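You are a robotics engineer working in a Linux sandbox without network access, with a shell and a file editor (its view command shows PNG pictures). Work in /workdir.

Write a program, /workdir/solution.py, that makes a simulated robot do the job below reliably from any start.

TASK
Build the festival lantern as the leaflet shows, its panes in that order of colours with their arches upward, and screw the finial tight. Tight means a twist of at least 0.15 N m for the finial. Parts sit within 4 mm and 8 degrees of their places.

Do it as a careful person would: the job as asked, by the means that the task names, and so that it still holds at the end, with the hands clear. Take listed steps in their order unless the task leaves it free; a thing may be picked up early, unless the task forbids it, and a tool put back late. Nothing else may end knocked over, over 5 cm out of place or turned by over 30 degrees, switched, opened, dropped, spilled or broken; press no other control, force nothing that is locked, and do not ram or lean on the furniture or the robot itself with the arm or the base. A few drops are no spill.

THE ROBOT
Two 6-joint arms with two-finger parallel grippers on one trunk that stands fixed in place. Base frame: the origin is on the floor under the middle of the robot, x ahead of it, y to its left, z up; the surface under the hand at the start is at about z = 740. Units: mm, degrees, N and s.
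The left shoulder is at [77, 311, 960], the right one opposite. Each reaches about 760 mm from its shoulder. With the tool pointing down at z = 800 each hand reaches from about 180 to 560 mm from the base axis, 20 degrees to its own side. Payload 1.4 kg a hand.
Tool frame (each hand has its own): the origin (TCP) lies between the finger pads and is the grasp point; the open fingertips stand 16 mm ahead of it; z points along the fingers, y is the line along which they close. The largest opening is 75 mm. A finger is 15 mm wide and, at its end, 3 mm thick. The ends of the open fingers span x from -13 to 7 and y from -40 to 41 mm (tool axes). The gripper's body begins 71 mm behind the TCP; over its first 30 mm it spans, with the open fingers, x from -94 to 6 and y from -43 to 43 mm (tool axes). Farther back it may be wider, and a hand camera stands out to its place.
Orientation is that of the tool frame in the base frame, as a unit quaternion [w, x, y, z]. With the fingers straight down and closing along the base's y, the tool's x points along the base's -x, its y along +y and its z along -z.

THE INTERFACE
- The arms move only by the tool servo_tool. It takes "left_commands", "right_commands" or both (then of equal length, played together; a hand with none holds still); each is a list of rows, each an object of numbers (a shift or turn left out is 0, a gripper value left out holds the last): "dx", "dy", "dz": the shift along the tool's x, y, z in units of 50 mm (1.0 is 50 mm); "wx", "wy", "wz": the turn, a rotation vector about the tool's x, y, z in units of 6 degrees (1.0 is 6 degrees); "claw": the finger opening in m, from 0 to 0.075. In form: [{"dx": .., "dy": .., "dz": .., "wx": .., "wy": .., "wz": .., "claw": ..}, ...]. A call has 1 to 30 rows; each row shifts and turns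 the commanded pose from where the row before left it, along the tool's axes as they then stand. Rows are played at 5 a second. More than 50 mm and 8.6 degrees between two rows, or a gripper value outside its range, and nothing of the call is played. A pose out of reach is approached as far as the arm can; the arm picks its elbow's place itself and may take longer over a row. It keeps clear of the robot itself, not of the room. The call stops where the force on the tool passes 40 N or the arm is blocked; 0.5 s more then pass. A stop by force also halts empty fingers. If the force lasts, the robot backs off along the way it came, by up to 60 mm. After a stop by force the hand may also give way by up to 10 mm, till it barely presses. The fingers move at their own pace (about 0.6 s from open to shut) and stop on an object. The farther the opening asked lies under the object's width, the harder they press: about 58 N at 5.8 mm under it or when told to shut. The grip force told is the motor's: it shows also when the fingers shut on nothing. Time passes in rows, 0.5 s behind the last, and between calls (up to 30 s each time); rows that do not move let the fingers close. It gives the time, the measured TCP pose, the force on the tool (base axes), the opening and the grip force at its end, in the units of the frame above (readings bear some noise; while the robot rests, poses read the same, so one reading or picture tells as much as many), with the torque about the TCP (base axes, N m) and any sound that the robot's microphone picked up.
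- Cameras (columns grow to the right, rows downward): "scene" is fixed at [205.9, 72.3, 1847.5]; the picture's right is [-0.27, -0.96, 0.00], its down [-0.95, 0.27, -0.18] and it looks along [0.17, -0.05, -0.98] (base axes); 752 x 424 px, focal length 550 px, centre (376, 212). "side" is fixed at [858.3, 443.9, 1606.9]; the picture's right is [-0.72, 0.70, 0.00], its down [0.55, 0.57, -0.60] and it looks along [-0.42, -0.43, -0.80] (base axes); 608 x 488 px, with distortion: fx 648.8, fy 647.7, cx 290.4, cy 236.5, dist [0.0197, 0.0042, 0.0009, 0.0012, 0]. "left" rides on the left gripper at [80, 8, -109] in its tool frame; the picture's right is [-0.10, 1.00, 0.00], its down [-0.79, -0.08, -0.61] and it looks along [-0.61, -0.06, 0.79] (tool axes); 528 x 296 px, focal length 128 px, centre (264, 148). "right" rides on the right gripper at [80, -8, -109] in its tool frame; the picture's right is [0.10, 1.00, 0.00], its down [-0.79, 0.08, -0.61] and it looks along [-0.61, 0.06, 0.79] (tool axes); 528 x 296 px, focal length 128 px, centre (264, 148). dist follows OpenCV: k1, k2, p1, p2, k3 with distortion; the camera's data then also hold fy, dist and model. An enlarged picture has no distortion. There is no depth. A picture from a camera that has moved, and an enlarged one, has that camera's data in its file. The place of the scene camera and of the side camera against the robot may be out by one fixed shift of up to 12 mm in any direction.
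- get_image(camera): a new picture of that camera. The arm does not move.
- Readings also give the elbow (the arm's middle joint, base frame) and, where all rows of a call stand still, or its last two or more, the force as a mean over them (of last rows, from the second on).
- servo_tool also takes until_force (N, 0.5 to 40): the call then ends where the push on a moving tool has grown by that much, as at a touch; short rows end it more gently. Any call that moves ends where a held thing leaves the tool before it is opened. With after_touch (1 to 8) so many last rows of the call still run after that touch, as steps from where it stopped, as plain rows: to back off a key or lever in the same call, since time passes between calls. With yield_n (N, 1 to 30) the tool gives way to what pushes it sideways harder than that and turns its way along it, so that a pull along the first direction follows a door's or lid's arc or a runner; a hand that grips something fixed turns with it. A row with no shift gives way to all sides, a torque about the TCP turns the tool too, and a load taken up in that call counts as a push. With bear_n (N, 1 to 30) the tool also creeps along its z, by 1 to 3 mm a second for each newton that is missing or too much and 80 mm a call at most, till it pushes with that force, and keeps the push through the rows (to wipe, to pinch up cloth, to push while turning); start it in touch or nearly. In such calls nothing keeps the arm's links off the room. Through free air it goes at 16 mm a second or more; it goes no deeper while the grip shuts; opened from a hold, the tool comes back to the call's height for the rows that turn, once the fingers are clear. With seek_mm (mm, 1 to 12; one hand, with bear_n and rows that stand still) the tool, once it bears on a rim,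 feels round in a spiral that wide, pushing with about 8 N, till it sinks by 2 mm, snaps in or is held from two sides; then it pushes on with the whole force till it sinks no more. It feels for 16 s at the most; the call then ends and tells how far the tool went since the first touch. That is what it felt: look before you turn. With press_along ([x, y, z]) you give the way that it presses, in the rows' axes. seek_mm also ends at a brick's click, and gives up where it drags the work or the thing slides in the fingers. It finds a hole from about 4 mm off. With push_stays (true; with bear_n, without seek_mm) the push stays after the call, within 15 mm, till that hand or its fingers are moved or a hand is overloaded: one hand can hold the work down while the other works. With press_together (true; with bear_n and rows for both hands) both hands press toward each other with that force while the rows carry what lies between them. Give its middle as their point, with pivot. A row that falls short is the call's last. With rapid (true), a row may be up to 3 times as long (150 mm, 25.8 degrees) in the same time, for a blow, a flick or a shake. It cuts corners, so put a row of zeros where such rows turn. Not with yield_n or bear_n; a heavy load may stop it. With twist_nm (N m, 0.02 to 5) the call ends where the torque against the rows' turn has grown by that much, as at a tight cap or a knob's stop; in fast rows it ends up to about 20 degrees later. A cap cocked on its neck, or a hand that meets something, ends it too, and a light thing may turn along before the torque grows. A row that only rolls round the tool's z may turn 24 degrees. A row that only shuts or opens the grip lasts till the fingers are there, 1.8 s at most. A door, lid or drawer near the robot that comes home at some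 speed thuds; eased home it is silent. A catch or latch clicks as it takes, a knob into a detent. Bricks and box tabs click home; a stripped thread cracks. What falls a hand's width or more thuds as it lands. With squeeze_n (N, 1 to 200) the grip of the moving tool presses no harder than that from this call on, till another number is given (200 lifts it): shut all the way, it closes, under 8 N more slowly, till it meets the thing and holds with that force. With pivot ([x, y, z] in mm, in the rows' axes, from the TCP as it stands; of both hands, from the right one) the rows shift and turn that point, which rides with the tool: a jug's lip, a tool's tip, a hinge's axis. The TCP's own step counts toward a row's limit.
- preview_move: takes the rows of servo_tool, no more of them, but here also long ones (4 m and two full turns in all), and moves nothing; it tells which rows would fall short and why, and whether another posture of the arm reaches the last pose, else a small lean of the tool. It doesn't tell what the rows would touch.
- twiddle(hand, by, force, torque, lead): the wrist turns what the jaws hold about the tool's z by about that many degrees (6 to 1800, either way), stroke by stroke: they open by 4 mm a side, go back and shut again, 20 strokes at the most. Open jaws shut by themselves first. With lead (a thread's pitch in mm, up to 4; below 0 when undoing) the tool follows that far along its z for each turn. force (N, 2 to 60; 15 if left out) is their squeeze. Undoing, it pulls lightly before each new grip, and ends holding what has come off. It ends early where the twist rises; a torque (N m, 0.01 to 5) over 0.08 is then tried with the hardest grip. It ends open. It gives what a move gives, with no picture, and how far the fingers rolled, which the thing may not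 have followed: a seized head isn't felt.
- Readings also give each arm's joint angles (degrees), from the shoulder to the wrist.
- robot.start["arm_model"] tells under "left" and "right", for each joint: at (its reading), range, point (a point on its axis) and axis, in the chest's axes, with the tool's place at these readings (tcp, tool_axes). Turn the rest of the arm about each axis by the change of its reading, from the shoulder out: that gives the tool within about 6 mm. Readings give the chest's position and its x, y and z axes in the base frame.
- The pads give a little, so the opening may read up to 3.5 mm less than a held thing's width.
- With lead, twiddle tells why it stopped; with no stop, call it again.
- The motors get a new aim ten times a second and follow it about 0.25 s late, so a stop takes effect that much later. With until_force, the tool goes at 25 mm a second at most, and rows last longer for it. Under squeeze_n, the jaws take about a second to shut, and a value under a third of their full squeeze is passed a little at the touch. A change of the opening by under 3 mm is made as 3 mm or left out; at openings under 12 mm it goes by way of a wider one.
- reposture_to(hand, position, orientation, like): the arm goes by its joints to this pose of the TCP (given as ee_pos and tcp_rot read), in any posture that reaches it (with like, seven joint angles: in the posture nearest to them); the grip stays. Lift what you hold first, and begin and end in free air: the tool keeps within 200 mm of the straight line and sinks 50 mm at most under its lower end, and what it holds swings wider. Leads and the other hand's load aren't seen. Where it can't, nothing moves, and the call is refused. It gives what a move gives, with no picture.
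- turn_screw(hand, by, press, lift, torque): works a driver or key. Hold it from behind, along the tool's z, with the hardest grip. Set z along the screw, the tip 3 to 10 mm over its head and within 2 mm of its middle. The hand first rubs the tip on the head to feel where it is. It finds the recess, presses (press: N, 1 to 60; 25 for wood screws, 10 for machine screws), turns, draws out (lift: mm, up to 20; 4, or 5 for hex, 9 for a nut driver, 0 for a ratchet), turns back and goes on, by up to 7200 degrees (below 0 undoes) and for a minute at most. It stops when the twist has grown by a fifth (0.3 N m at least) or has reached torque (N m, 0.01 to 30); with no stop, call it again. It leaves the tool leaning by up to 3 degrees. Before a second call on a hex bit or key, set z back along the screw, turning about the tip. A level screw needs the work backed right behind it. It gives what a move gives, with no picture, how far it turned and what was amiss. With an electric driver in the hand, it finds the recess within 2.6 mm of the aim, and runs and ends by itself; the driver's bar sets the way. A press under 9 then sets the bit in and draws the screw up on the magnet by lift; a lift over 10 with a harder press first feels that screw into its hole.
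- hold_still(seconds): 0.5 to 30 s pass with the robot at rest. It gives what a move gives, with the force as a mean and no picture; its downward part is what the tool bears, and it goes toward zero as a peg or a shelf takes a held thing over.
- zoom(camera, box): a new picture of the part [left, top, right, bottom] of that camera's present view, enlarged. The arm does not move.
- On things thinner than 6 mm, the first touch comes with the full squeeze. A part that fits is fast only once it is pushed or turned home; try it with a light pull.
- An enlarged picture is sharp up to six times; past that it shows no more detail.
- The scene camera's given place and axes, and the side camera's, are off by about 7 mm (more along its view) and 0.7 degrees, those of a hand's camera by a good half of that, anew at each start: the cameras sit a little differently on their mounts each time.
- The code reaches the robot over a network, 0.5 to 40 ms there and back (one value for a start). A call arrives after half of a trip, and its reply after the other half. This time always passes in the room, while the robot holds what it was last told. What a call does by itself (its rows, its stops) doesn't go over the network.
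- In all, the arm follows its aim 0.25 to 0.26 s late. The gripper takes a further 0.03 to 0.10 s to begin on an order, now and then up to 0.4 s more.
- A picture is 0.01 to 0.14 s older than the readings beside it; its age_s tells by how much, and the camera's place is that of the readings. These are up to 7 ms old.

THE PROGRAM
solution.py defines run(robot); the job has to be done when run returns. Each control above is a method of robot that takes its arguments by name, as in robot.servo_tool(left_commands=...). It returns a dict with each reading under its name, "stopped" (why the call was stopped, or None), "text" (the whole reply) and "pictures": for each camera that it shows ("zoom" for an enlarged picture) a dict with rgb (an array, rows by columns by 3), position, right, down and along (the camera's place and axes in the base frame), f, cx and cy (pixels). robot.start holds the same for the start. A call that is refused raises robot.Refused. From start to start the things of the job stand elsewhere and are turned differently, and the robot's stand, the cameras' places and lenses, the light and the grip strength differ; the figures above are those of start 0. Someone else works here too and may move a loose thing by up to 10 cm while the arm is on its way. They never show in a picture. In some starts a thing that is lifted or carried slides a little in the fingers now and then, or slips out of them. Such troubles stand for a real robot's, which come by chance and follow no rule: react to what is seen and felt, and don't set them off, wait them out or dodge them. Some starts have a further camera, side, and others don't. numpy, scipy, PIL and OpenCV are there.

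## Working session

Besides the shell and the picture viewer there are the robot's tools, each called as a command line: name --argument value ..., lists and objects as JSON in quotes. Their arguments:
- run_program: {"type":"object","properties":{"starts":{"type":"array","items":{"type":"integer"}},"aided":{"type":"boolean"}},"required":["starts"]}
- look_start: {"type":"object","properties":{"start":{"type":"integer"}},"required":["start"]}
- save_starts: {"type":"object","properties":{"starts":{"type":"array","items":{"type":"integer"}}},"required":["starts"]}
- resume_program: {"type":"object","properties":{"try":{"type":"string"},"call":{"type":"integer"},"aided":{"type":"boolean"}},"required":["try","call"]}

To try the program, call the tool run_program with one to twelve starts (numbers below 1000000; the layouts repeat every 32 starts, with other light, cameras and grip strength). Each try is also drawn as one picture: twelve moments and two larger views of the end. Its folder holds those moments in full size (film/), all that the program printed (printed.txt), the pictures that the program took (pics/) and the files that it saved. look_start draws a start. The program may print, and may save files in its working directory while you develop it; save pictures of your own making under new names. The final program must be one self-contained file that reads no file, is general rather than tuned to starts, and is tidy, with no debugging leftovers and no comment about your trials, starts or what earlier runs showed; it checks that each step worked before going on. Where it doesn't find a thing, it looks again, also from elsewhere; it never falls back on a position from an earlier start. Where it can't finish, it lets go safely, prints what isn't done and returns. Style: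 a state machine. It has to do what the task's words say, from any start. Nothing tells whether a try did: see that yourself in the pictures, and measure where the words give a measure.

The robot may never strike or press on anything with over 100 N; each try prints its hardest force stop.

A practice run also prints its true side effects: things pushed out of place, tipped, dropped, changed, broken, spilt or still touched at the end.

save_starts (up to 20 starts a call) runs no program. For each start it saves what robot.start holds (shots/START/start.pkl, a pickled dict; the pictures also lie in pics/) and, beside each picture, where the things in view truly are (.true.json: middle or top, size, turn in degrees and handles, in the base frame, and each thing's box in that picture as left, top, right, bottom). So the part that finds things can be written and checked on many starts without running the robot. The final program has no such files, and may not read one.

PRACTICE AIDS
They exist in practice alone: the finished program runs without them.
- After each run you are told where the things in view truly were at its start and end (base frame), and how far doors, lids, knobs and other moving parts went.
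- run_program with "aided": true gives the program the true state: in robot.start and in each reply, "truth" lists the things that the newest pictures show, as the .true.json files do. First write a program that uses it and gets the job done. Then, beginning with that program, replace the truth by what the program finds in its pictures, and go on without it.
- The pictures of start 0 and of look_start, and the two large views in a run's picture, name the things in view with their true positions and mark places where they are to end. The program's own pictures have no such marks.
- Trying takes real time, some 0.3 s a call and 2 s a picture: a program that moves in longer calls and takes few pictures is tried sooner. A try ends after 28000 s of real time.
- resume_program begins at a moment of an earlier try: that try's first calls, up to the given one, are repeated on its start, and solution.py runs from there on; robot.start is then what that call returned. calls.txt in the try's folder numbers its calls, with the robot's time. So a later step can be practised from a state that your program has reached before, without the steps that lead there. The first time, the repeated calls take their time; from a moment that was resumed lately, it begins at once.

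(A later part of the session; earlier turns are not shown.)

```bash
cd /workdir && cat src/j_plan.py
```

```text
# ---------------------------------------------------------------------------- planning

DOWN = np.diag([-1.0, 1.0, -1.0])   # fingers down, the camera toward the robot


@dataclasses.dataclass(frozen=True, eq=False)
class Grip:
    """A way to hold a part."""
    T: np.ndarray           # the tool's pose in the part's frame
    width: float
    cost: float
    squeeze: float = 30.0
    spare: float = 16.0     # how much wider than the part the fingers open to take it
    edgewise: bool = False  # whether it takes a pane by the top of its side edges
    scrape: bool = False    # whether the fingertips have to touch the ground


def pinch(point, tilt, pad, spin=0):
    """The tool's pose that puts a place (x, z) of the pads on a point. A positive tilt lowers the camera's side."""
    rotation = turn([0, 0, spin]) @ DOWN @ turn([0, -tilt, 0])
    return pose(point - rotation @ [pad[0], 0, pad[1]], rotation)


@functools.cache
def grips_for(name):
    def fan(point, reach, width, tilts=range(-140, 141, 10), spin=0, cost=0.0, **more):
        point = point * UP if np.isscalar(point) else np.array(point)
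        return [Grip(pinch(point, tilt, (0.8, reach), spin), width, cost + min(abs(tilt) / 45, 2) ** 2, **more)
                for tilt in tilts]

    if name in PANE_COLOURS:
        faces = [grip for aside, tilts in ((0, range(-30, 31, 10)), (8, range(25, 46, 5)), (14, range(40, 56, 5)))
                 for grip in fan((0, aside, 79), 12, 4, tilts, 90, aside / 8, spare=14.0)]
        edges = [Grip(pinch((0, 0, 86 - EDGE_HOLD), tilt, (5.7 if tilt > 0 else -4.0, 16)), 47, 3 + abs(tilt) / 45,
                      squeeze=15.0, spare=12.0, edgewise=True) for tilt in (-45, -35, 25, 35, 45, 55)]
        flat = [Grip(pinch((1.3 * side, 0, height), side * tilt, (6.7 if side * (tilt - 90) > 0 else -5.0, 16)), 47,
                     8 + abs(tilt - 90) / 20 + abs(height - 70) / 15, squeeze=25.0, spare=12.0, scrape=True)
                for side in (1, -1) for tilt in (45, 56, 62, 70, 80, 90, 105, 120, 135) for height in (70, 45, 20)]
        sides = [grip for height, tilts in ((76, range(-135, 136, 15)), (45, (-120, -90, -60, 60, 90, 120)), (15, (-120, -90, 90, 120)))
                 for grip in fan(height, 10, 47, tilts, cost=(76 - height) / 15, squeeze=25.0, spare=12.0)]
        return faces + edges + sides + flat
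    return {
        'holder': fan(11, 12, 46, spare=18.0),
        'candle': fan(22, 10, 38, spare=18.0),
        'pillar': fan(74, 6, 14.4) + [grip for height, width, cost in ((76, 14.4, 3), (56, 14.4, 4), (34, 14.4, 6), (20, 14.4, 10),
                                                                       (97, 7.8, 16), (5, 9, 18))
                                      for grip in fan(height, 13.5, width, range(-140, 141, 14), cost=cost)],
        'ring': [grip for spin in (90, 270) for grip in fan((58.4, 0, 7.5), 13.5, 25.2, range(-45, 46, 5), spin, squeeze=45.0)],
        'dome': fan(63, 12, 17.6, range(-60, 61, 5), squeeze=45.0),
        'bead': fan(8.5, 12.5, 25.2, range(-140, 141, 5)),
        'finial': fan(9, 12.5, 25.5, range(-140, 141, 5), squeeze=40.0),
    }[name]


EDGE_HOLD = 4.5     # how much of a pane's side edges the fingertips take
LEANING = pose(9 * UP, turn([0, -10, 0]))   # how a pane that is held so is let go in its slot, clear of the pillars


@functools.cache
def likenesses(name):
    """The turns about its own axis that leave a part looking the same."""
    return np.array([spun(angle) for angle in range(0, 360, 180 if name in PANE_COLOURS else 60 if name == 'ring' else 10)])


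class Spot(Body):
    """Where a part rests or is to rest.

    mouth is how far it goes into what takes it, and play how far it can lie off the middle there.
    Each way lists shifts by which it can come and go. swivels tells that closing fingers can turn it to suit them.
    """

    def __init__(self, T, mouth=0.0, play=0.3, parent=None, ways=None, swivels=False):
        super().__init__('spot', (), T, parent)
        self.mouth, self.play, self.slot, self.swivels = mouth, play, ways is not None, swivels
        self.ways = ways or [[(mouth + 3) * UP, (mouth + 20) * UP]]

    def manners(self, grip):
        """The manners to take or leave a part here in a grip: (its offset while held, the fingers' opening, a cost)."""
        if grip.width > 40 and self.slot and self.parent:
            return [(LEANING, grip.width + 3, 36)] if grip.edgewise else []
        manners = [(np.eye(4), grip.width + grip.spare, 0)] + [(np.eye(4), grip.width + 8, 8)] * (not self.mouth)
        pad = pose(carry(grip.T, PADS[:3, 3]), self.world[:3, :3].T)
        for skew in (-46, -23, 23, 46) if self.swivels else ():
            span = (grip.width + 22 * abs(math.sin(math.radians(skew)))) / math.cos(math.radians(skew))
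            manners.append((pad @ spun(skew) @ inverse(pad), span + 10, 6 + abs(skew) / 4))
        return manners

    def nearest(self, part):
        """The pose in which a part sits here that is nearest to the one it has."""
        return min(self.world @ likenesses(part.name), key=lambda T: apart(T, part.world)[1])

    def holds(self, part):
        """Whether a part sits here."""
        return (self.mouth > 0 and norm(part.world[:3, 3] - self.world[:3, 3]) < 3.5 + self.play
                and angle_between(part.world[:3, 2], self.world[:3, 2]) < 4)


@dataclasses.dataclass(frozen=True, eq=False)
class Stance:
    """How a hand holds a part at a spot."""
    arm: Arm
    grip: Grip
    spot: Spot
    offset: np.ndarray      # the part's pose in the spot's frame
    opening: float          # how wide the fingers open there
    way: list               # the shifts by which it comes and goes
    back: np.ndarray        # the shift by which the open hand comes and goes
    cost: float

    @property
    def seat(self):
        return self.spot.world @ self.offset

    @property
    def tool(self):
        return self.seat @ self.grip.T

    @property
    def short(self):
        """How far the part is left to drop."""
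        return self.offset[2, 3] * self.spot.slot


def free_stands(room, part):
    """The stands that would take a part."""
    stands = PILLAR_STANDS if part.name == 'pillar' else PANE_STANDS if part.name in PANE_COLOURS else []
    others = np.concatenate([carry(other.world, other.skin) for other in room.parts if other is not part])
    return [Spot(T, 12) for T in stands if np.linalg.norm(others - T[:3, 3] - 12 * UP, axis=1).min() > 6 + part.half_width]


class Planner:
    """Finds hands, grips and stances for one part, among the other things as they stand."""

    def __init__(self, room, arms, part, lenient=False):
        """A lenient planner uses up the reserve that a strict one leaves for how things truly turn out."""
        self.room, self.arms, self.part = room, arms, part
        self.least_margin, self.least_room = (1.5, -0.7) if lenient else (3.5, 0.5)
        self.obstacles = room.obstacles(part)

    def reachable(self, arm, grip, spot):
        """The stances that the ground and the joints allow, with the cost of their postures; the cheapest first."""
        found = []
        for (offset, opening, extra), way in itertools.product(spot.manners(grip), spot.ways):
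            offsets = offset @ likenesses(self.part.name)
            corners = carry_each(spot.world @ offsets @ grip.T, hand_corners(opening))
            offsets = offsets[(corners[..., 2] - ground(corners)).min(1) > self.least_room - 0.2]
            if not len(offsets):
                continue
            tools = spot.world @ offsets @ grip.T
            way, backs = [shift - offset[2, 3] * spot.slot * UP for shift in way], 32 * unit(UP - tools[:, :3, 2])
            poses = np.repeat(tools[None], len(way) + 2, 0)
            poses[1, :, :3, 3] += backs
            poses[2:, :, :3, 3] += np.array(way)[:, None]
            joints = arm.joints_for(poses)
            margin = arm.margin(joints).min(0)
            cost = extra + 30 / np.maximum(margin, 1) + ((joints[0, :, 4] - 90) / 45) ** 2 + (joints[0, :, 5] / 90) ** 2
            for T in self.room.mishaps:
                cost += 7 * ((np.abs(tools[:, :3, 3] - T[:3, 3]).max(1) < 45) & ((tools[:, :3, :3] * T[:3, :3]).sum((1, 2)) > 2.93))
            found += [(Stance(arm, grip, spot, offsets[i], opening, way, backs[i], cost[i]), joints[:, i])
                      for i in np.flatnonzero(margin > self.least_margin)]
        return sorted(found, key=lambda each: each[0].cost)

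    def crowding(self, stance, joints):
        """The cost of how near to other things a stance brings the hand."""
        shut, wide = round(stance.grip.width), round(stance.opening)
        checks = [(joints[0], wide), (joints[0], shut), (joints[1], wide)] + [(posture, shut) for posture in joints[2:]]
        least = Room.FAR
        for posture, gap in checks:
            below, around = self.room.clearance(stance.arm, posture, [Bulk.of_hand(gap)], self.obstacles)
            least = min(least, around)
            if min(below + 0.2, least) < self.least_room:
                return np.inf
        return 60 / (least + 1.5) - 60 / (Room.FAR + 1.5)

    def stance(self, arm, grip, spot, limit=np.inf):
        """The cheapest stance of a hand with a grip at a spot; None if there is none under the limit."""
        best = None
        for stance, joints in self.reachable(arm, grip, spot)[:14]:
            if stance.cost >= limit:
                break
            cost = stance.cost + self.crowding(stance, joints)
            if cost < limit:
                best, limit = dataclasses.replace(stance, cost=cost), cost
        return best

    def holds(self, spot):
        """The best stance at a spot for each hand and grip that has one."""
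        stances = [self.stance(arm, grip, spot) for arm in self.arms for grip in grips_for(self.part.name)]
        return sorted(filter(None, stances), key=lambda stance: stance.cost + stance.grip.cost)

    def takes(self, spot):
        """The holds in which the part can be taken from a spot."""
        return [hold for hold in self.holds(spot) if not (hold.grip.scrape and spot.mouth)]

    def link(self, holds, spot, limit=np.inf):
        """The cheapest way to have the part at a spot in one of these holds, as (cost, hold, stance at the spot)."""
        best = (limit, None, None)
        for hold in holds:
            cost = hold.cost + hold.grip.cost
            other = self.stance(hold.arm, hold.grip, spot, best[0] - cost)
            if other:
                best = (cost + other.cost, hold, other)
        return best

    def unhandiness(self, places):
        """How far places on the table are from where both hands work best."""
        return np.abs(places[..., 1]) / 6 + np.abs(places[..., :2] @ self.arms[0].board[0, :2] + self.arms[0].board[0, 3] - 390)

    def rests(self, as_it_lies=False):
        """Free spots where the part can be set down, the handiest first: level, or else tilted as it lies now."""
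        part, stands = self.part, free_stands(self.room, self.part)
        obstacles, places = KDTree(self.obstacles[:, :2]), np.mgrid[-170:110:20, -560:400:20].reshape(2, -1).T
        around = places[:, None] + part.radius * np.array([(-1, -1), (-1, 1), (1, -1), (1, 1)])
        free, chosen = obstacles.query(places)[0] - part.radius, []
        even = (np.ptp(ground(around), axis=1) == 0) & (free > 12 - 0.5 * part.radius)
        for place in places[even][np.argsort((self.unhandiness(places) - 2 * np.minimum(free, 60))[even])]:
            if len(chosen) < 6 and all(norm(place - other) > 60 for other in chosen):
                chosen.append(place)
        rotations = [] if stands else [UPRIGHT]
        if part.world[2, 2] < 0.5 and part.name not in ('ring', 'dome'):
            on_edge = part.name in PANE_COLOURS and abs(part.world[2, 0]) < 0.85
            sides = [LYING, LYING @ turn([0, 0, 90])] if on_edge else [LYING]
            rotations += [turn([0, 0, angle]) @ side for side in sides for angle in range(0, 360, 30)]
        if as_it_lies:
            stands, rotations = [], [turn([0, 0, angle]) @ part.world[:3, :3] for angle in range(0, 360, 30)]
        poses = [part.resting(place, rotation) for place in chosen for rotation in rotations]
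        return stands + [Spot(T) for T in poses if obstacles.query(carry(T, part.skin[::3])[:, :2])[0].min() > 12]

    def transfer(self, takes, goal, direct=True):
        """The next move that brings the part to its goal, at once or by way of a rest: (cost, take, put)."""
        best = self.link(takes, goal) if direct else (np.inf, None, None)
        source = self.part.world
        puts = self.holds(goal) if takes and best[0] > DETOUR else []
        for rest in self.rests() if puts else []:
            if apart(rest.T, source)[0] > 25 or angle_between(rest.T[:3, 2], source[:3, 2]) > 15:
                more, onward, _ = self.link(puts, rest, best[0] - DETOUR / 2 - takes[0].cost)
                cost, take, put = self.link(takes, rest, best[0] - DETOUR / 2 - more) if onward else (0, None, None)
                if take and cost + more + DETOUR / 2 < best[0]:
                    best = (cost + more + DETOUR / 2, take, put)
        return best

    def next_move(self, takes, goal, direct=True):
        """As transfer; where that finds no way, a move toward a stand, or at least to a handier rest."""
        best = self.transfer(takes, goal, direct)
        if takes and not best[1] and self.part.world[2, 2] < 0.9:
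            for stand in free_stands(self.room, self.part)[:3]:
                cost, take, put = self.transfer(takes, stand)
                best = min(best, (cost + 2 * DETOUR, take, put), key=lambda move: move[0])
        for as_it_lies in (False, True):
            for rest in self.rests(as_it_lies) if takes and not best[1] else []:
                cost, take, put = self.link(takes, rest, best[0] - 4 * DETOUR)
                if take and apart(rest.T, self.part.world)[0] > 40:
                    best = (cost + 4 * DETOUR, take, put)
        return best

    def nudges(self):
        """Pushes that shut fingers can give the resting part: (arm, the tool's pose at the start, its shift, the outcome)."""
        part, obstacles, bulks = self.part, KDTree(self.obstacles), [Bulk.of_hand(0)]
        skin = carry(part.world, part.skin)
        leeway = min(3.0, obstacles.query(skin[::3])[0].min()) - 1
        for arm in self.arms * 1200:
            along = polar(1, heading(part.world[:3, 2]) + 90 * RANDOM.integers(4) + RANDOM.uniform(-25, 25))
            aside = (skin - part.centre) @ np.cross(UP, along)
            band = skin[np.abs(aside - 0.75 * RANDOM.choice(aside)) < 4]
            contact, length = band[(band @ along).argmin()], RANDOM.uniform(20, 75)
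            tips = contact + np.outer(np.linspace(-14, length - 6, 5), along)
            tips[:, 2] = ground(tips).max() + 0.5
            azimuth = heading(contact - carry(arm.foot, arm.linkage.root)) + RANDOM.uniform(-60, 60)
            rotation = turn([0, 0, azimuth]) @ DOWN @ turn([0, -RANDOM.uniform(0, 60), 0]) @ turn([0, 0, RANDOM.normal(0, 45)])
            lowest = (hand_corners(0)[:4] @ rotation[2]).min()
            tools = poses_of(tips - (rotation @ [0.8, 0, 16]) * [1, 1, 0] - lowest * UP, rotation)
            joints = arm.joints_for(np.r_[[shifted(tools[0], 32 * unit(UP - rotation[:, 2]))], tools])
            if arm.margin(joints).min() < 4 or contact[2] < tips[0, 2] - 1:
                continue
            poses = pushed(part, contact, length * along)
            if heights(part, poses).min() < -1.5 or obstacles.query(carry_each(poses, part.skin[::3]))[0].min() < leeway:
                continue
            around = [np.r_[self.obstacles, skin]] * 2 + [self.obstacles] * 4
            rooms = (self.room.clearance(arm, posture, bulks, points) for posture, points in zip(joints, around))
            if all(below > 0 and beside > 2 for below, beside in rooms):
                yield arm, tools[0], tips[-1] - tips[0], part.resting(carry(poses[-1], part.middle), poses[-1, :3, :3])

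    def best_nudge(self):
        """The push after which the part is easiest to take, or None."""
        def merit(nudge):
            spot, place = Spot(nudge[-1]), carry(nudge[-1], self.part.middle)
            off_mat = np.maximum(np.r_[MAT_LOW - place[:2], place[:2] - MAT_HIGH] + 30, 0).max()
            free = np.linalg.norm(self.obstacles[:, :2] - place[:2], axis=1).min()
            return 40 * math.sqrt(len(self.holds(spot))) + min(free, 80) - self.unhandiness(place) / 3 - 2 * off_mat

        return max(itertools.islice(self.nudges(), 30), key=merit, default=None)


def pushed(part, contact, shift):
    """The poses through which a resting part slides when a point of it is pushed by a level shift."""
    poses, spread_of_weight = [part.world], 0.55 * part.radius
    for k in range(8):
        centre = carry(poses[-1], part.middle)
        lever = np.cross(UP, contact + shift * k / 8 - centre) / spread_of_weight
        step = np.linalg.solve(np.eye(3) + np.outer(lever, lever), shift / 8)
        poses.append(spun(math.degrees(lever @ step / spread_of_weight), centre + step) @ pose(-centre) @ poses[-1])
    return np.array(poses[1:])


DETOUR = 32.0       # from this cost on, a rest on the way is considered
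ELBOW_ROOM = 140.0  # how far the two arms keep apart, from middle to middle
STROKE_OPENING = 42 # how wide the fingers are when they swing back round the finial


def hand_corners(opening):
    """The corners of a hand that meet the ground first, in the tool's frame."""
    corners = (6.7, opening / 2 + 2.7, 16), (-5, opening / 2 + 2.7, 16), (-98, opening / 2 + 27, -50), (108, 25, -102), (108, 25, -140)
    return np.array([(x, side * y, z) for x, y, z in corners for side in (1, -1)])


def raised(arm, joints, height):
    """The joint angles that put the hand so much higher, leaning outward no more than its reach asks; or None."""
    T = shifted(arm.pose_at(joints), height * UP)
    axis = unit(np.cross(T[:3, 3] - carry(arm.foot, arm.linkage.root), UP))
    options = arm.joints_for(np.array([pose(T[:3, 3], turn(axis * lean) @ T[:3, :3]) for lean in range(0, 70, 2)]))
    enough = np.flatnonzero(arm.margin(options) >= min(5.0, arm.margin(joints)))
    return options[enough[0]] if len(enough) else None


def divided(arm, a, b, pace):
    """Joint angles from a to b, so close that the hand moves no more than pace from one to the next."""
    poses = [arm.pose_at(joints) for joints in np.linspace(a, b, 7)]
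    fastest = max(max(far, 4.2 * angle) for far, angle in map(apart, poses, poses[1:]))
    return list(np.linspace(a, b, math.ceil(6 * fastest / pace + 1e-6) + 1)[1:])


def route(room, arm, goal, gap):
    """A free way for an arm to these joint angles: up, across and down, as a list of joint angles for each row."""
    bulks = [Bulk.of_hand(round(gap))] + ([Bulk.of_load(arm.load)] if arm.load else [])
    obstacles = room.obstacles()

    def clearance(joints):
        return min(room.clearance(arm, joints, bulks, obstacles))

    def ladder(foot):
        rungs = [(foot, clearance(foot))]
        for height in range(20, 260, 20):
            rung = raised(arm, foot, height)
            if rung is None or np.abs(rung - rungs[-1][0]).max() > 30 or clearance(rung) < min(rungs[0][1] - 1.5, 1.0):
                break
            rungs.append((rung, clearance(rung)))
        return rungs

    up, down = ladder(arm.joints), ladder(goal)
    for need in (15, 8, 3):
        for i, j in sorted(itertools.product(range(len(up)), range(len(down))), key=sum):
            if min(up[i][1], down[j][1]) < need:
                continue
            across = divided(arm, up[i][0], down[j][0], 10.0)
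            if all(clearance(across[k]) >= need for k in np.argsort(np.arange(len(across)) * 0.618 % 1)):
                legs = [(a[0], b[0], min(a[1], b[1])) for rungs in (up[:i + 1], down[j::-1]) for a, b in zip(rungs, rungs[1:])]
                way = [divided(arm, a, b, np.clip(1.5 * room_left, 7, 22)) for a, b, room_left in legs]
                way.insert(i, [up[i][0]] + divided(arm, up[i][0], down[j][0], 1.5 * need + 5) + [down[j][0]])
                return sum(way, [])
    raise Setback(f'no free way for the {arm.side} arm')


def lookout(room, arm, worker):
    """Joint angles from which an arm's camera sees the lantern, clear of the arm that works there; or None."""
    home = heading(carry(arm.foot, arm.linkage.root))
    bulks, obstacles = [Bulk.of_hand(75)], room.obstacles()
    for far, aside, tilt in itertools.product((320, 370, 430), (15, 0, 30, 45, 60), (25, 15, 35)):
        azimuth = home - aside * arm.outward
        rotation = turn([0, 0, azimuth + 180]) @ DOWN @ turn([0, -tilt, 0])
        joints = arm.joints_for(pose(polar(far, azimuth, 260) - rotation @ arm.eye.body.T[:3, 3], rotation))
        if (arm.margin(joints) > 5 and arm.distance([joints], worker) > ELBOW_ROOM + 30
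                and min(room.clearance(arm, joints, bulks, obstacles)) > 20):
            return joints
    return None


def viewpoints(room, arm, part):
    """Joint angles for up to two looks at a resting part, from sides that differ."""
    target, scene = part.centre, room.scene(part)
    marks = target + np.array([polar(0.6 * part.radius, angle) for angle in range(0, 360, 45)] + [np.zeros(3)])
    home = heading(carry(arm.foot, arm.linkage.root) - target)
    options = []
    for aside, (rise, tilt), far in itertools.product(range(-75, 76, 25), ((70, 5), (55, 15), (55, 30), (42, 30), (42, 45)),
                                                      (0, 60, 140)):
        direction = polar(math.cos(math.radians(rise)), home + aside, math.sin(math.radians(rise)))
        eye = target + (160 + part.radius + far) * direction
        rotation = turn([0, 0, home + aside + 180]) @ DOWN @ turn([0, -tilt, 0])
        joints = arm.joints_for(pose(eye - rotation @ arm.eye.body.T[:3, 3], rotation))
        if arm.margin(joints) > 6:
            clear = cast(scene, eye, unit(marks - eye))[0] > np.linalg.norm(marks - eye, axis=1) - 22
            options.append((clear.mean() - far / 400 - abs(abs(aside) - 35) / 300 - abs(rise - 50) / 300 + 0.15 * RANDOM.random(), direction, joints))
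    bulks, obstacles, chosen = [Bulk.of_hand(75)], room.obstacles(), []
    for _, direction, joints in sorted(options, key=lambda option: -option[0]):
        if (len(chosen) < 2 and all(angle_between(direction, other) > 28 for other, _ in chosen)
                and min(room.clearance(arm, joints, bulks, obstacles)) > 20):
            chosen.append((direction, joints))
    return [joints for _, joints in chosen]


def swing_range(room, arm, centre, hold, push):
    """How far a hand can swing to either side about the upright through a point, where it has this hold and push."""
    bulks, obstacles, ends = [Bulk.of_hand(STROKE_OPENING)], room.obstacles(), []
    for sense in (-1, 1):
        ends.append(0)
        for angle in range(0, 67, 6):
            joints = arm.joints_for(spun(sense * angle, centre) @ hold)
            if (arm.margin(joints) < 6 or arm.margin(joints + arm.lead(joints, push)) < 4
                    or min(room.clearance(arm, joints, bulks, obstacles)) < 2):
                break
            ends[-1] = sense * angle
    return ends


def best_strokes(room, arms, centre, push):
    """The hand and the hold that can turn the finial farthest in one stroke, and the two ends of that stroke."""
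    options = []
    for arm, tilt in itertools.product(arms, (50, 45, 55, 40, 60, 65)):
        outward = heading(centre - carry(arm.foot, arm.linkage.root))
        hold = spun(outward) @ pinch(10 * UP, tilt, (0.8, 12.5))
        low, high = swing_range(room, arm, centre, hold, push)
        options.append((min(high - low, 120) - abs(tilt - 50) - 3 * arms.index(arm), arm, hold, low, high))
    return max(options, key=lambda option: option[0])[1:]
```

```bash
cd /workdir && cat src/h_arm.py src/i_room.py
```

```text
# ---------------------------------------------------------------------------- cameras and arms

class Setback(Exception):
    """A step has not worked out."""


class Eye:
    """One of the robot's cameras."""

    def __init__(self, robot, name):
        picture = robot.start['pictures'][name]
        axes = squared(np.c_[picture['right'], picture['down'], picture['along']])
        self.robot, self.name, self.body = robot, name, Body(name, T=pose(picture['position'], axes))
        self.balances = []
        self.wide = self.view(picture)

    def view(self, picture, wide=True):
        balance = mat_colour(picture['rgb']) if wide else None
        if balance is not None:
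            self.balances.append(balance)
        return View(picture, self.body, np.median(self.balances, 0) if self.balances else USUAL_MAT)

    def look(self):
        self.wide = self.view(self.robot.get_image(camera=self.name)['pictures'][self.name])
        return self.wide

    def zoom(self, point, radius):
        """An enlarged view of what lies within a radius of a point."""
        size = self.wide.size
        far = max(carry(inverse(self.body.world), point)[2], 30.0)
        half = size * np.clip(radius * self.wide.f / far / size[1], 1 / 12, 0.49)
        middle = np.clip(self.wide.project(point) + 0.5, half, size - half)
        reply = self.robot.zoom(camera=self.name, box=[float(each) for each in np.r_[middle - half, middle + half]])
        return self.view(reply['pictures']['zoom'], wide=False)


class Arm:
    """An arm: where its hand truly is, and how to send it somewhere.

    The readings miss some faults: offsets of the joints, their sag under weight, play in the wrist, and the
    true places of the arm's foot and of its fingers. Each look through the hand's camera tells more about them.
    """

    FAULTS = np.r_[0.4, 0.45, 0.1, 2.2, 1.5, 1.6, 0.05, 0.05, 0.35, 0.9, 0.35, 0.05,
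                   16, 12, 16, 0.4, 1.0, 0.7, 0.5, 0.5, 0.5, 0.2, 0.2, 0.2]
    DRIFT = np.r_[0.05, 0.03, 0.03, 0.08, 0.08, 0.08, np.zeros(6), 0.25, 0.25, 0.25, np.zeros(9)]
    PLAY = 11   # the fault that is the first joint's play
    FRICTION = np.r_[0.03, 0.12, 0.06, 0.10, 0.10, 0.10]     # how far each motor trails its aim
    SOFTNESS = np.r_[0.17, 0.17, 0.12, 4.2, 4.2, 6.0]        # and how much farther for each N m
    ROW = ('dx', 'dy', 'dz', 'wx', 'wy', 'wz')

    def __init__(self, robot, side):
        start = robot.start
        self.robot, self.side, self.outward = robot, side, 1 if side == 'left' else -1
        chest = pose(start['chest position'], squared(np.transpose(start['chest axes'])))
        self.linkage = Linkage(start['arm_model'][side], chest)
        self.tool, self.load, self.ready = Body('hand', T=self.reading_in(start)), None, False
        self.eye = Eye(robot, side)
        self.eye.body.attach(self.tool)
        self.eye.body.solids = CAMERA_SOLIDS
        self.board, self.faults, self.spread = np.eye(4), np.zeros(len(self.FAULTS)), np.diag(self.FAULTS ** 2)
        self.faults[self.PLAY] = 0.12
        self.sense, self.sag = np.zeros(6), np.zeros(6)     # which way each joint last went; how far it rests off its aim
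        self.push, self.rub = 0.0, 4.0      # how hard the fingers are to press downward; the force that friction feigns
        self.note(start)
        self.aim = self.read

    # where the hand is

    def reading_in(self, reply):
        return pose(reply[self.side + '_ee_pos'], Rotation.from_quat(np.roll(reply[self.side + '_tcp_rot'], -1)).as_matrix())

    def note(self, reply):
        self.read, self.stopped = self.reading_in(reply), reply.get('stopped')
        if f'{self.side} hand out of reach' in reply.get('text', ''):
            self.stopped = self.stopped or 'out of reach'
        self.gap = reply[self.side + '_finger_gap']
        self.force, self.torque = np.array(reply[self.side + '_ft_force']), np.array(reply[self.side + '_torque'])
        self.tool.solids = hand_solids(round(self.gap))
        self.locate()

    def locate(self):
        root = pose(self.linkage.root)
        self.foot = inverse(self.board) @ root @ from_step(self.faults[12:18]) @ inverse(root)
        self.fingers = from_step(self.faults[18:])
        self.joints = self.linkage.solve(self.read, clip=True)
        self.joints = self.joints + self.give(self.joints) @ self.faults[:12]
        self.tool.T = self.pose_at(self.joints)

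    def levers(self, joints):
        """The levers on each joint of weights at the upper arm, the forearm, the wrist, the gripper and the pads."""
        T, points, axes = self.linkage.chain(joints)
        middles = np.r_[(points[1:3] + points[2:4]) / 2, points[4:5], carry(T, [[-44, 0, -100], PADS[:3, 3]])]
        levers = (np.cross(UP, middles - points[:, None]) * axes[:, None]).sum(-1)
        return levers * (np.arange(6)[:, None] <= [1, 2, 3, 5, 5])

    def give(self, joints):
        """How far the joints stand from their readings for one unit of each of their faults."""
        load = self.levers(joints) @ [1.0, 1.0, 0.6, 0.9, -self.push / 9.81] / 100
        return np.c_[np.eye(6), np.diag(load)[:, 1:5], np.diag(np.tanh(10 * load))[:, 3], -np.diag(self.sense)[:, 0]]

    def lead(self, joints, push):
        """How far the motors' aims must lie beyond these joint angles for the fingers to press downward so hard."""
        return self.SOFTNESS * self.levers(joints)[:, -1] * push / 1000

    def twist_about(self, point):
        """The torque on the hand about the upright through a point."""
        return self.torque[2] + np.cross(self.tool.T[:3, 3] - point, self.force)[2] / 1000

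    def pose_at(self, joints):
        return self.foot @ self.linkage.chain(joints)[0] @ self.fingers

    def joints_for(self, T):
        return self.linkage.solve(inverse(self.foot) @ T @ inverse(self.fingers))

    def margin(self, joints):
        return self.linkage.margin(joints - self.faults[:6])

    def bones(self, joints):
        """The tool's pose at these joint angles, and points along the middle of the forearm and the wrist."""
        T, points, _ = self.linkage.chain(joints)
        T = self.foot @ T @ self.fingers
        elbow, wrist, hinge = carry(self.foot, points[2:5])
        crossing = carry(T, self.linkage.crossing)
        return T, np.r_[np.linspace(elbow, wrist, 8)[3:], np.linspace(wrist, crossing, 3)[1:],
                        np.linspace(crossing, crossing + 75 * unit(hinge - crossing), 3)[1:]]

    def distance(self, way, other):
        """How near to the other arm this one comes along a way, from middle to middle."""
        def points(arm, joints):
            T, links = arm.bones(joints)
            return np.r_[links, carry(T, [(0, 0, 0), (-70, 0, -80), (-20, 0, -80), (-45, 0, -160), (80, 0, -120)])]

        theirs = points(other, other.joints)
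        return min(np.linalg.norm(points(self, joints)[:, None] - theirs, axis=2).min() for joints in way)

    def reading_for(self, joints):
        """What the joints read when they stand at these angles."""
        nearly = joints - self.give(joints) @ self.faults[:12]
        return joints - self.give(nearly) @ self.faults[:12]

    def effects(self):
        """How the hand's pose, in its own frame, depends on the faults."""
        T, points, axes = self.linkage.chain(self.joints)
        points, axes = np.r_[points, [self.linkage.root] * 3], np.r_[axes, np.eye(3)]
        turns = np.c_[np.radians(np.cross(axes, T[:3, 3] - points)) @ T[:3, :3], axes @ T[:3, :3]].T
        return np.c_[turns[:, :6] @ self.give(self.joints), np.r_[T[:3, :3].T, np.zeros((3, 3))], turns[:, 6:], np.eye(6)]

    def doubt(self, wobble=1.0):
        """The covariance of the hand's pose before a look."""
        self.spread = self.spread + np.diag((wobble * self.DRIFT) ** 2)
        return self.effects() @ self.spread @ self.effects().T

    def forget(self):
        self.spread = np.diag(self.FAULTS ** 2)

    def learn(self, seen, doubt):
        """Takes in the pose of the hand that a look has shown, and its covariance."""
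        effects = self.effects()
        before = effects @ self.spread @ effects.T
        gain = self.spread @ effects.T @ np.linalg.inv(before)
        for _ in range(2):
            self.locate()
            self.faults = self.faults + gain @ to_step(inverse(self.tool.T) @ seen)
        self.spread = self.spread - gain @ (before - doubt) @ gain.T
        self.locate()

    # moving it

    def play(self, readings, claw=None, **options):
        """Aims the tool at one pose after another, a row each if it is near. Tells whether all rows were played."""
        aims = [self.aim]
        for goal in readings:
            start, (far, angle) = aims[-1], apart(aims[-1], goal)
            count = math.ceil(max(far / 48, angle / 8.3, 0.1))
            aims += [between(start, goal, (k + 1) / count) for k in range(count)]
        steps = [to_step(inverse(a) @ b) / [50, 50, 50, 6, 6, 6] for a, b in zip(aims, aims[1:])]
        rows = [dict(zip(self.ROW, map(float, step))) for step in steps]
        if claw is not None:
            rows[max(len(rows) - 6, 0)]['claw'] = float(np.clip(claw, 0, 75)) / 1000
        for first in range(0, len(rows), 30):
            self.note(self.robot.servo_tool(**{self.side + '_commands': rows[first:first + 30]}, **options))
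            if self.stopped:
                self.aim, self.push = self.read, 0.0
                return False
            self.aim = aims[min(first + 30, len(rows))]
        return True

    def aims_for(self, way, push):
        """The aims that take the joints along a way, with a lead for their friction, their play and the push."""
        aims = []
        for before, joints, self.push in zip([self.joints] + way, way, np.linspace(self.push, push, len(way) + 1)[1:]):
            self.sense = np.clip(self.sense + (joints - before) / 0.08, -1, 1)
            lead = self.sense * self.FRICTION + self.sag + self.lead(joints, self.push)
            aims.append(self.linkage.chain(self.reading_for(joints) + lead)[0])
        return aims

    def follow(self, way, claw=None, free=True, push=0.0):
        """Moves by these joint angles, ending with this push; free tells that nothing is touched on the way."""
        start, aims = self.aim, self.aims_for(way, push)
        self.play(aims + aims[-1:] * (3 if push else 1), claw)
        trouble = self.stopped
        if norm(self.force) > (12 + 2 * self.rub if free else push + 25) or 'force' in (trouble or ''):
            trouble = trouble or 'it has touched something'
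            reached = int(np.argmin([apart(aim, self.read)[0] for aim in aims]))
            self.play(([start] + aims)[reached::-1][:5] + [([start] + aims)[max(reached - 4, 0)]])
        if trouble:
            raise Setback(f'the {self.side} arm was stopped: {trouble}')
        if free:
            trail = self.linkage.solve(self.aim, True) - self.linkage.solve(self.read, True)
            self.sag = np.clip(0.4 * self.sag + 0.6 * (trail - self.sense * self.FRICTION), -1, 1)
            self.rub += 0.2 * (norm(self.force) - self.rub)

    def line(self, start, end, pace):
        """Joint angles along the straight line between two poses."""
        far, angle = apart(start, end)
        count = math.ceil(max(far, 4.5 * angle, 0.01) / pace)
        way = self.joints_for(np.array([between(start, end, (k + 1) / count) for k in range(count)]))
        if self.margin(way).min() < 0:
            raise Setback(f'the {self.side} arm cannot reach there')
        return list(way)

    def glide(self, T, pace=8.0, free=True, push=0.0):
        self.follow(self.line(self.tool.T, T, pace), free=free, push=push)

    def grips(self, width):
        return max(0.8, width - 4.5) < self.gap < width + 2.5

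    def open(self, gap):
        self.push = 0.0
        self.play([self.aim] * 3, gap)

    def shut(self, squeeze):
        self.play([self.aim] * 6, 0, squeeze_n=squeeze)


# ---------------------------------------------------------------------------- what is in the way

class Bulk:
    """The room that a hand takes up at one opening, with what it holds, in the tool's frame."""

    def __init__(self, hulls):
        self.skin = np.concatenate([hull.skin(7.0) for hull in hulls])
        self.low, self.high = self.skin.min(0), self.skin.max(0)
        self.hulls = hulls

    @staticmethod
    @functools.cache
    def of_hand(gap):
        camera = box((70, -25, -140), (108, 25, -102))
        stalk = Hull(np.r_[camera, box((-20, -20, -150), (-10, 20, -105))], 'finger')
        heel = Hull(box((-98, -27 - gap / 2, -70), (-66, 27 + gap / 2, -50)), 'finger')
        return Bulk(hand_solids(gap) + [stalk, heel])

    @staticmethod
    def of_load(part):
        low, high = part.skin.min(0), part.skin.max(0)
        if part.name in PANE_COLOURS:
            corners = box(low, high)
        else:
            corners = [polar(1.035 * high[1], angle, z) for angle in range(0, 360, 30) for z in (low[2], high[2])]
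        return Bulk([Hull(carry(part.T, corners), 'other')])

    def distance(self, points, limit):
        points = points[((points > self.low - limit) & (points < self.high + limit)).all(1)]
        return min([limit] + [distance_to(hull, points) for hull in self.hulls])


def distance_to(hull, points):
    return (hull.planes[:, :3] @ points.T + hull.planes[:, 3:]).max(0).min(initial=np.inf)


class Room:
    """The things round the robot, as far as they are known."""

    FAR = 25.0

    def __init__(self, board, leaflet):
        self.fixtures, self.parts = fixtures(), []
        self.mishaps = []   # poses of a hand in which something has gone wrong
        _, mat, self.base, stands = self.fixtures
        self.fittings, self.stands = (np.concatenate([solid.skin(3.0) for solid in solids])
                                      for solids in (self.base.solids[1:], stands.solids))
        table = box((-400, -1000, -60), (600, 1000, TABLE_Z))
        self.leaflet = Body('leaflet', [Hull(np.r_[LEAFLET, LEAFLET * [0, 1, 0] + [150, 0, 0]], 'other')], leaflet)
        leaflet = carry(leaflet, (self.leaflet.solids[0].corners - [75, 0, 0]) * [1.12, 1.02, 1.1] + [75, 0, 0])
        chest = carry(inverse(board), box((-100, -450, 600), (163, 450, 853)))
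        self.floors = [Hull(table, 'table'), mat.solids[0]]
        shoulders = [carry(inverse(board), [polar(67, angle, z) + [60, y, 0] for angle in range(0, 360, 30) for z in (600, 1000)])
                     for y in (-300, 300)]
        self.walls = [Hull(corners, 'other') for corners in [leaflet, chest] + shoulders]

    def scene(self, *without):
        return self.fixtures + [self.leaflet] + [part for part in self.parts if part not in without]

    def obstacles(self, *without):
        parts = [part for part in self.parts if part not in without and (part.parent is None or part.rides_on(self.base))]
        return np.concatenate([self.stands, carry(self.base.T, self.fittings)] + [carry(part.world, part.berth) for part in parts])

    def clearance(self, arm, joints, bulks, obstacles):
        """How far a hand, its load and its wrist are from the ground, and from all other things."""
        T, links = arm.bones(joints)
        skin = carry(T, np.concatenate([bulk.skin for bulk in bulks]))
        obstacles = obstacles[np.abs(obstacles - T[:3, 3]).max(1) < 330]
        local = carry(inverse(T), obstacles)
        high = obstacles[obstacles[:, 2] > links[:, 2].min() - 70][::3]
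        around = [bulk.distance(local, self.FAR) for bulk in bulks]
        around += [min(distance_to(wall, skin) - 4, distance_to(wall, links) - 42) for wall in self.walls]
        around.append(np.linalg.norm(high[:, None] - links, axis=2).min(initial=np.inf) - 42)
        below = [distance_to(floor, skin) for floor in self.floors]
        below.append(distance_to(self.base.solids[0], carry(inverse(self.base.T), skin)))
        return min(self.FAR, *below), min(around)
```

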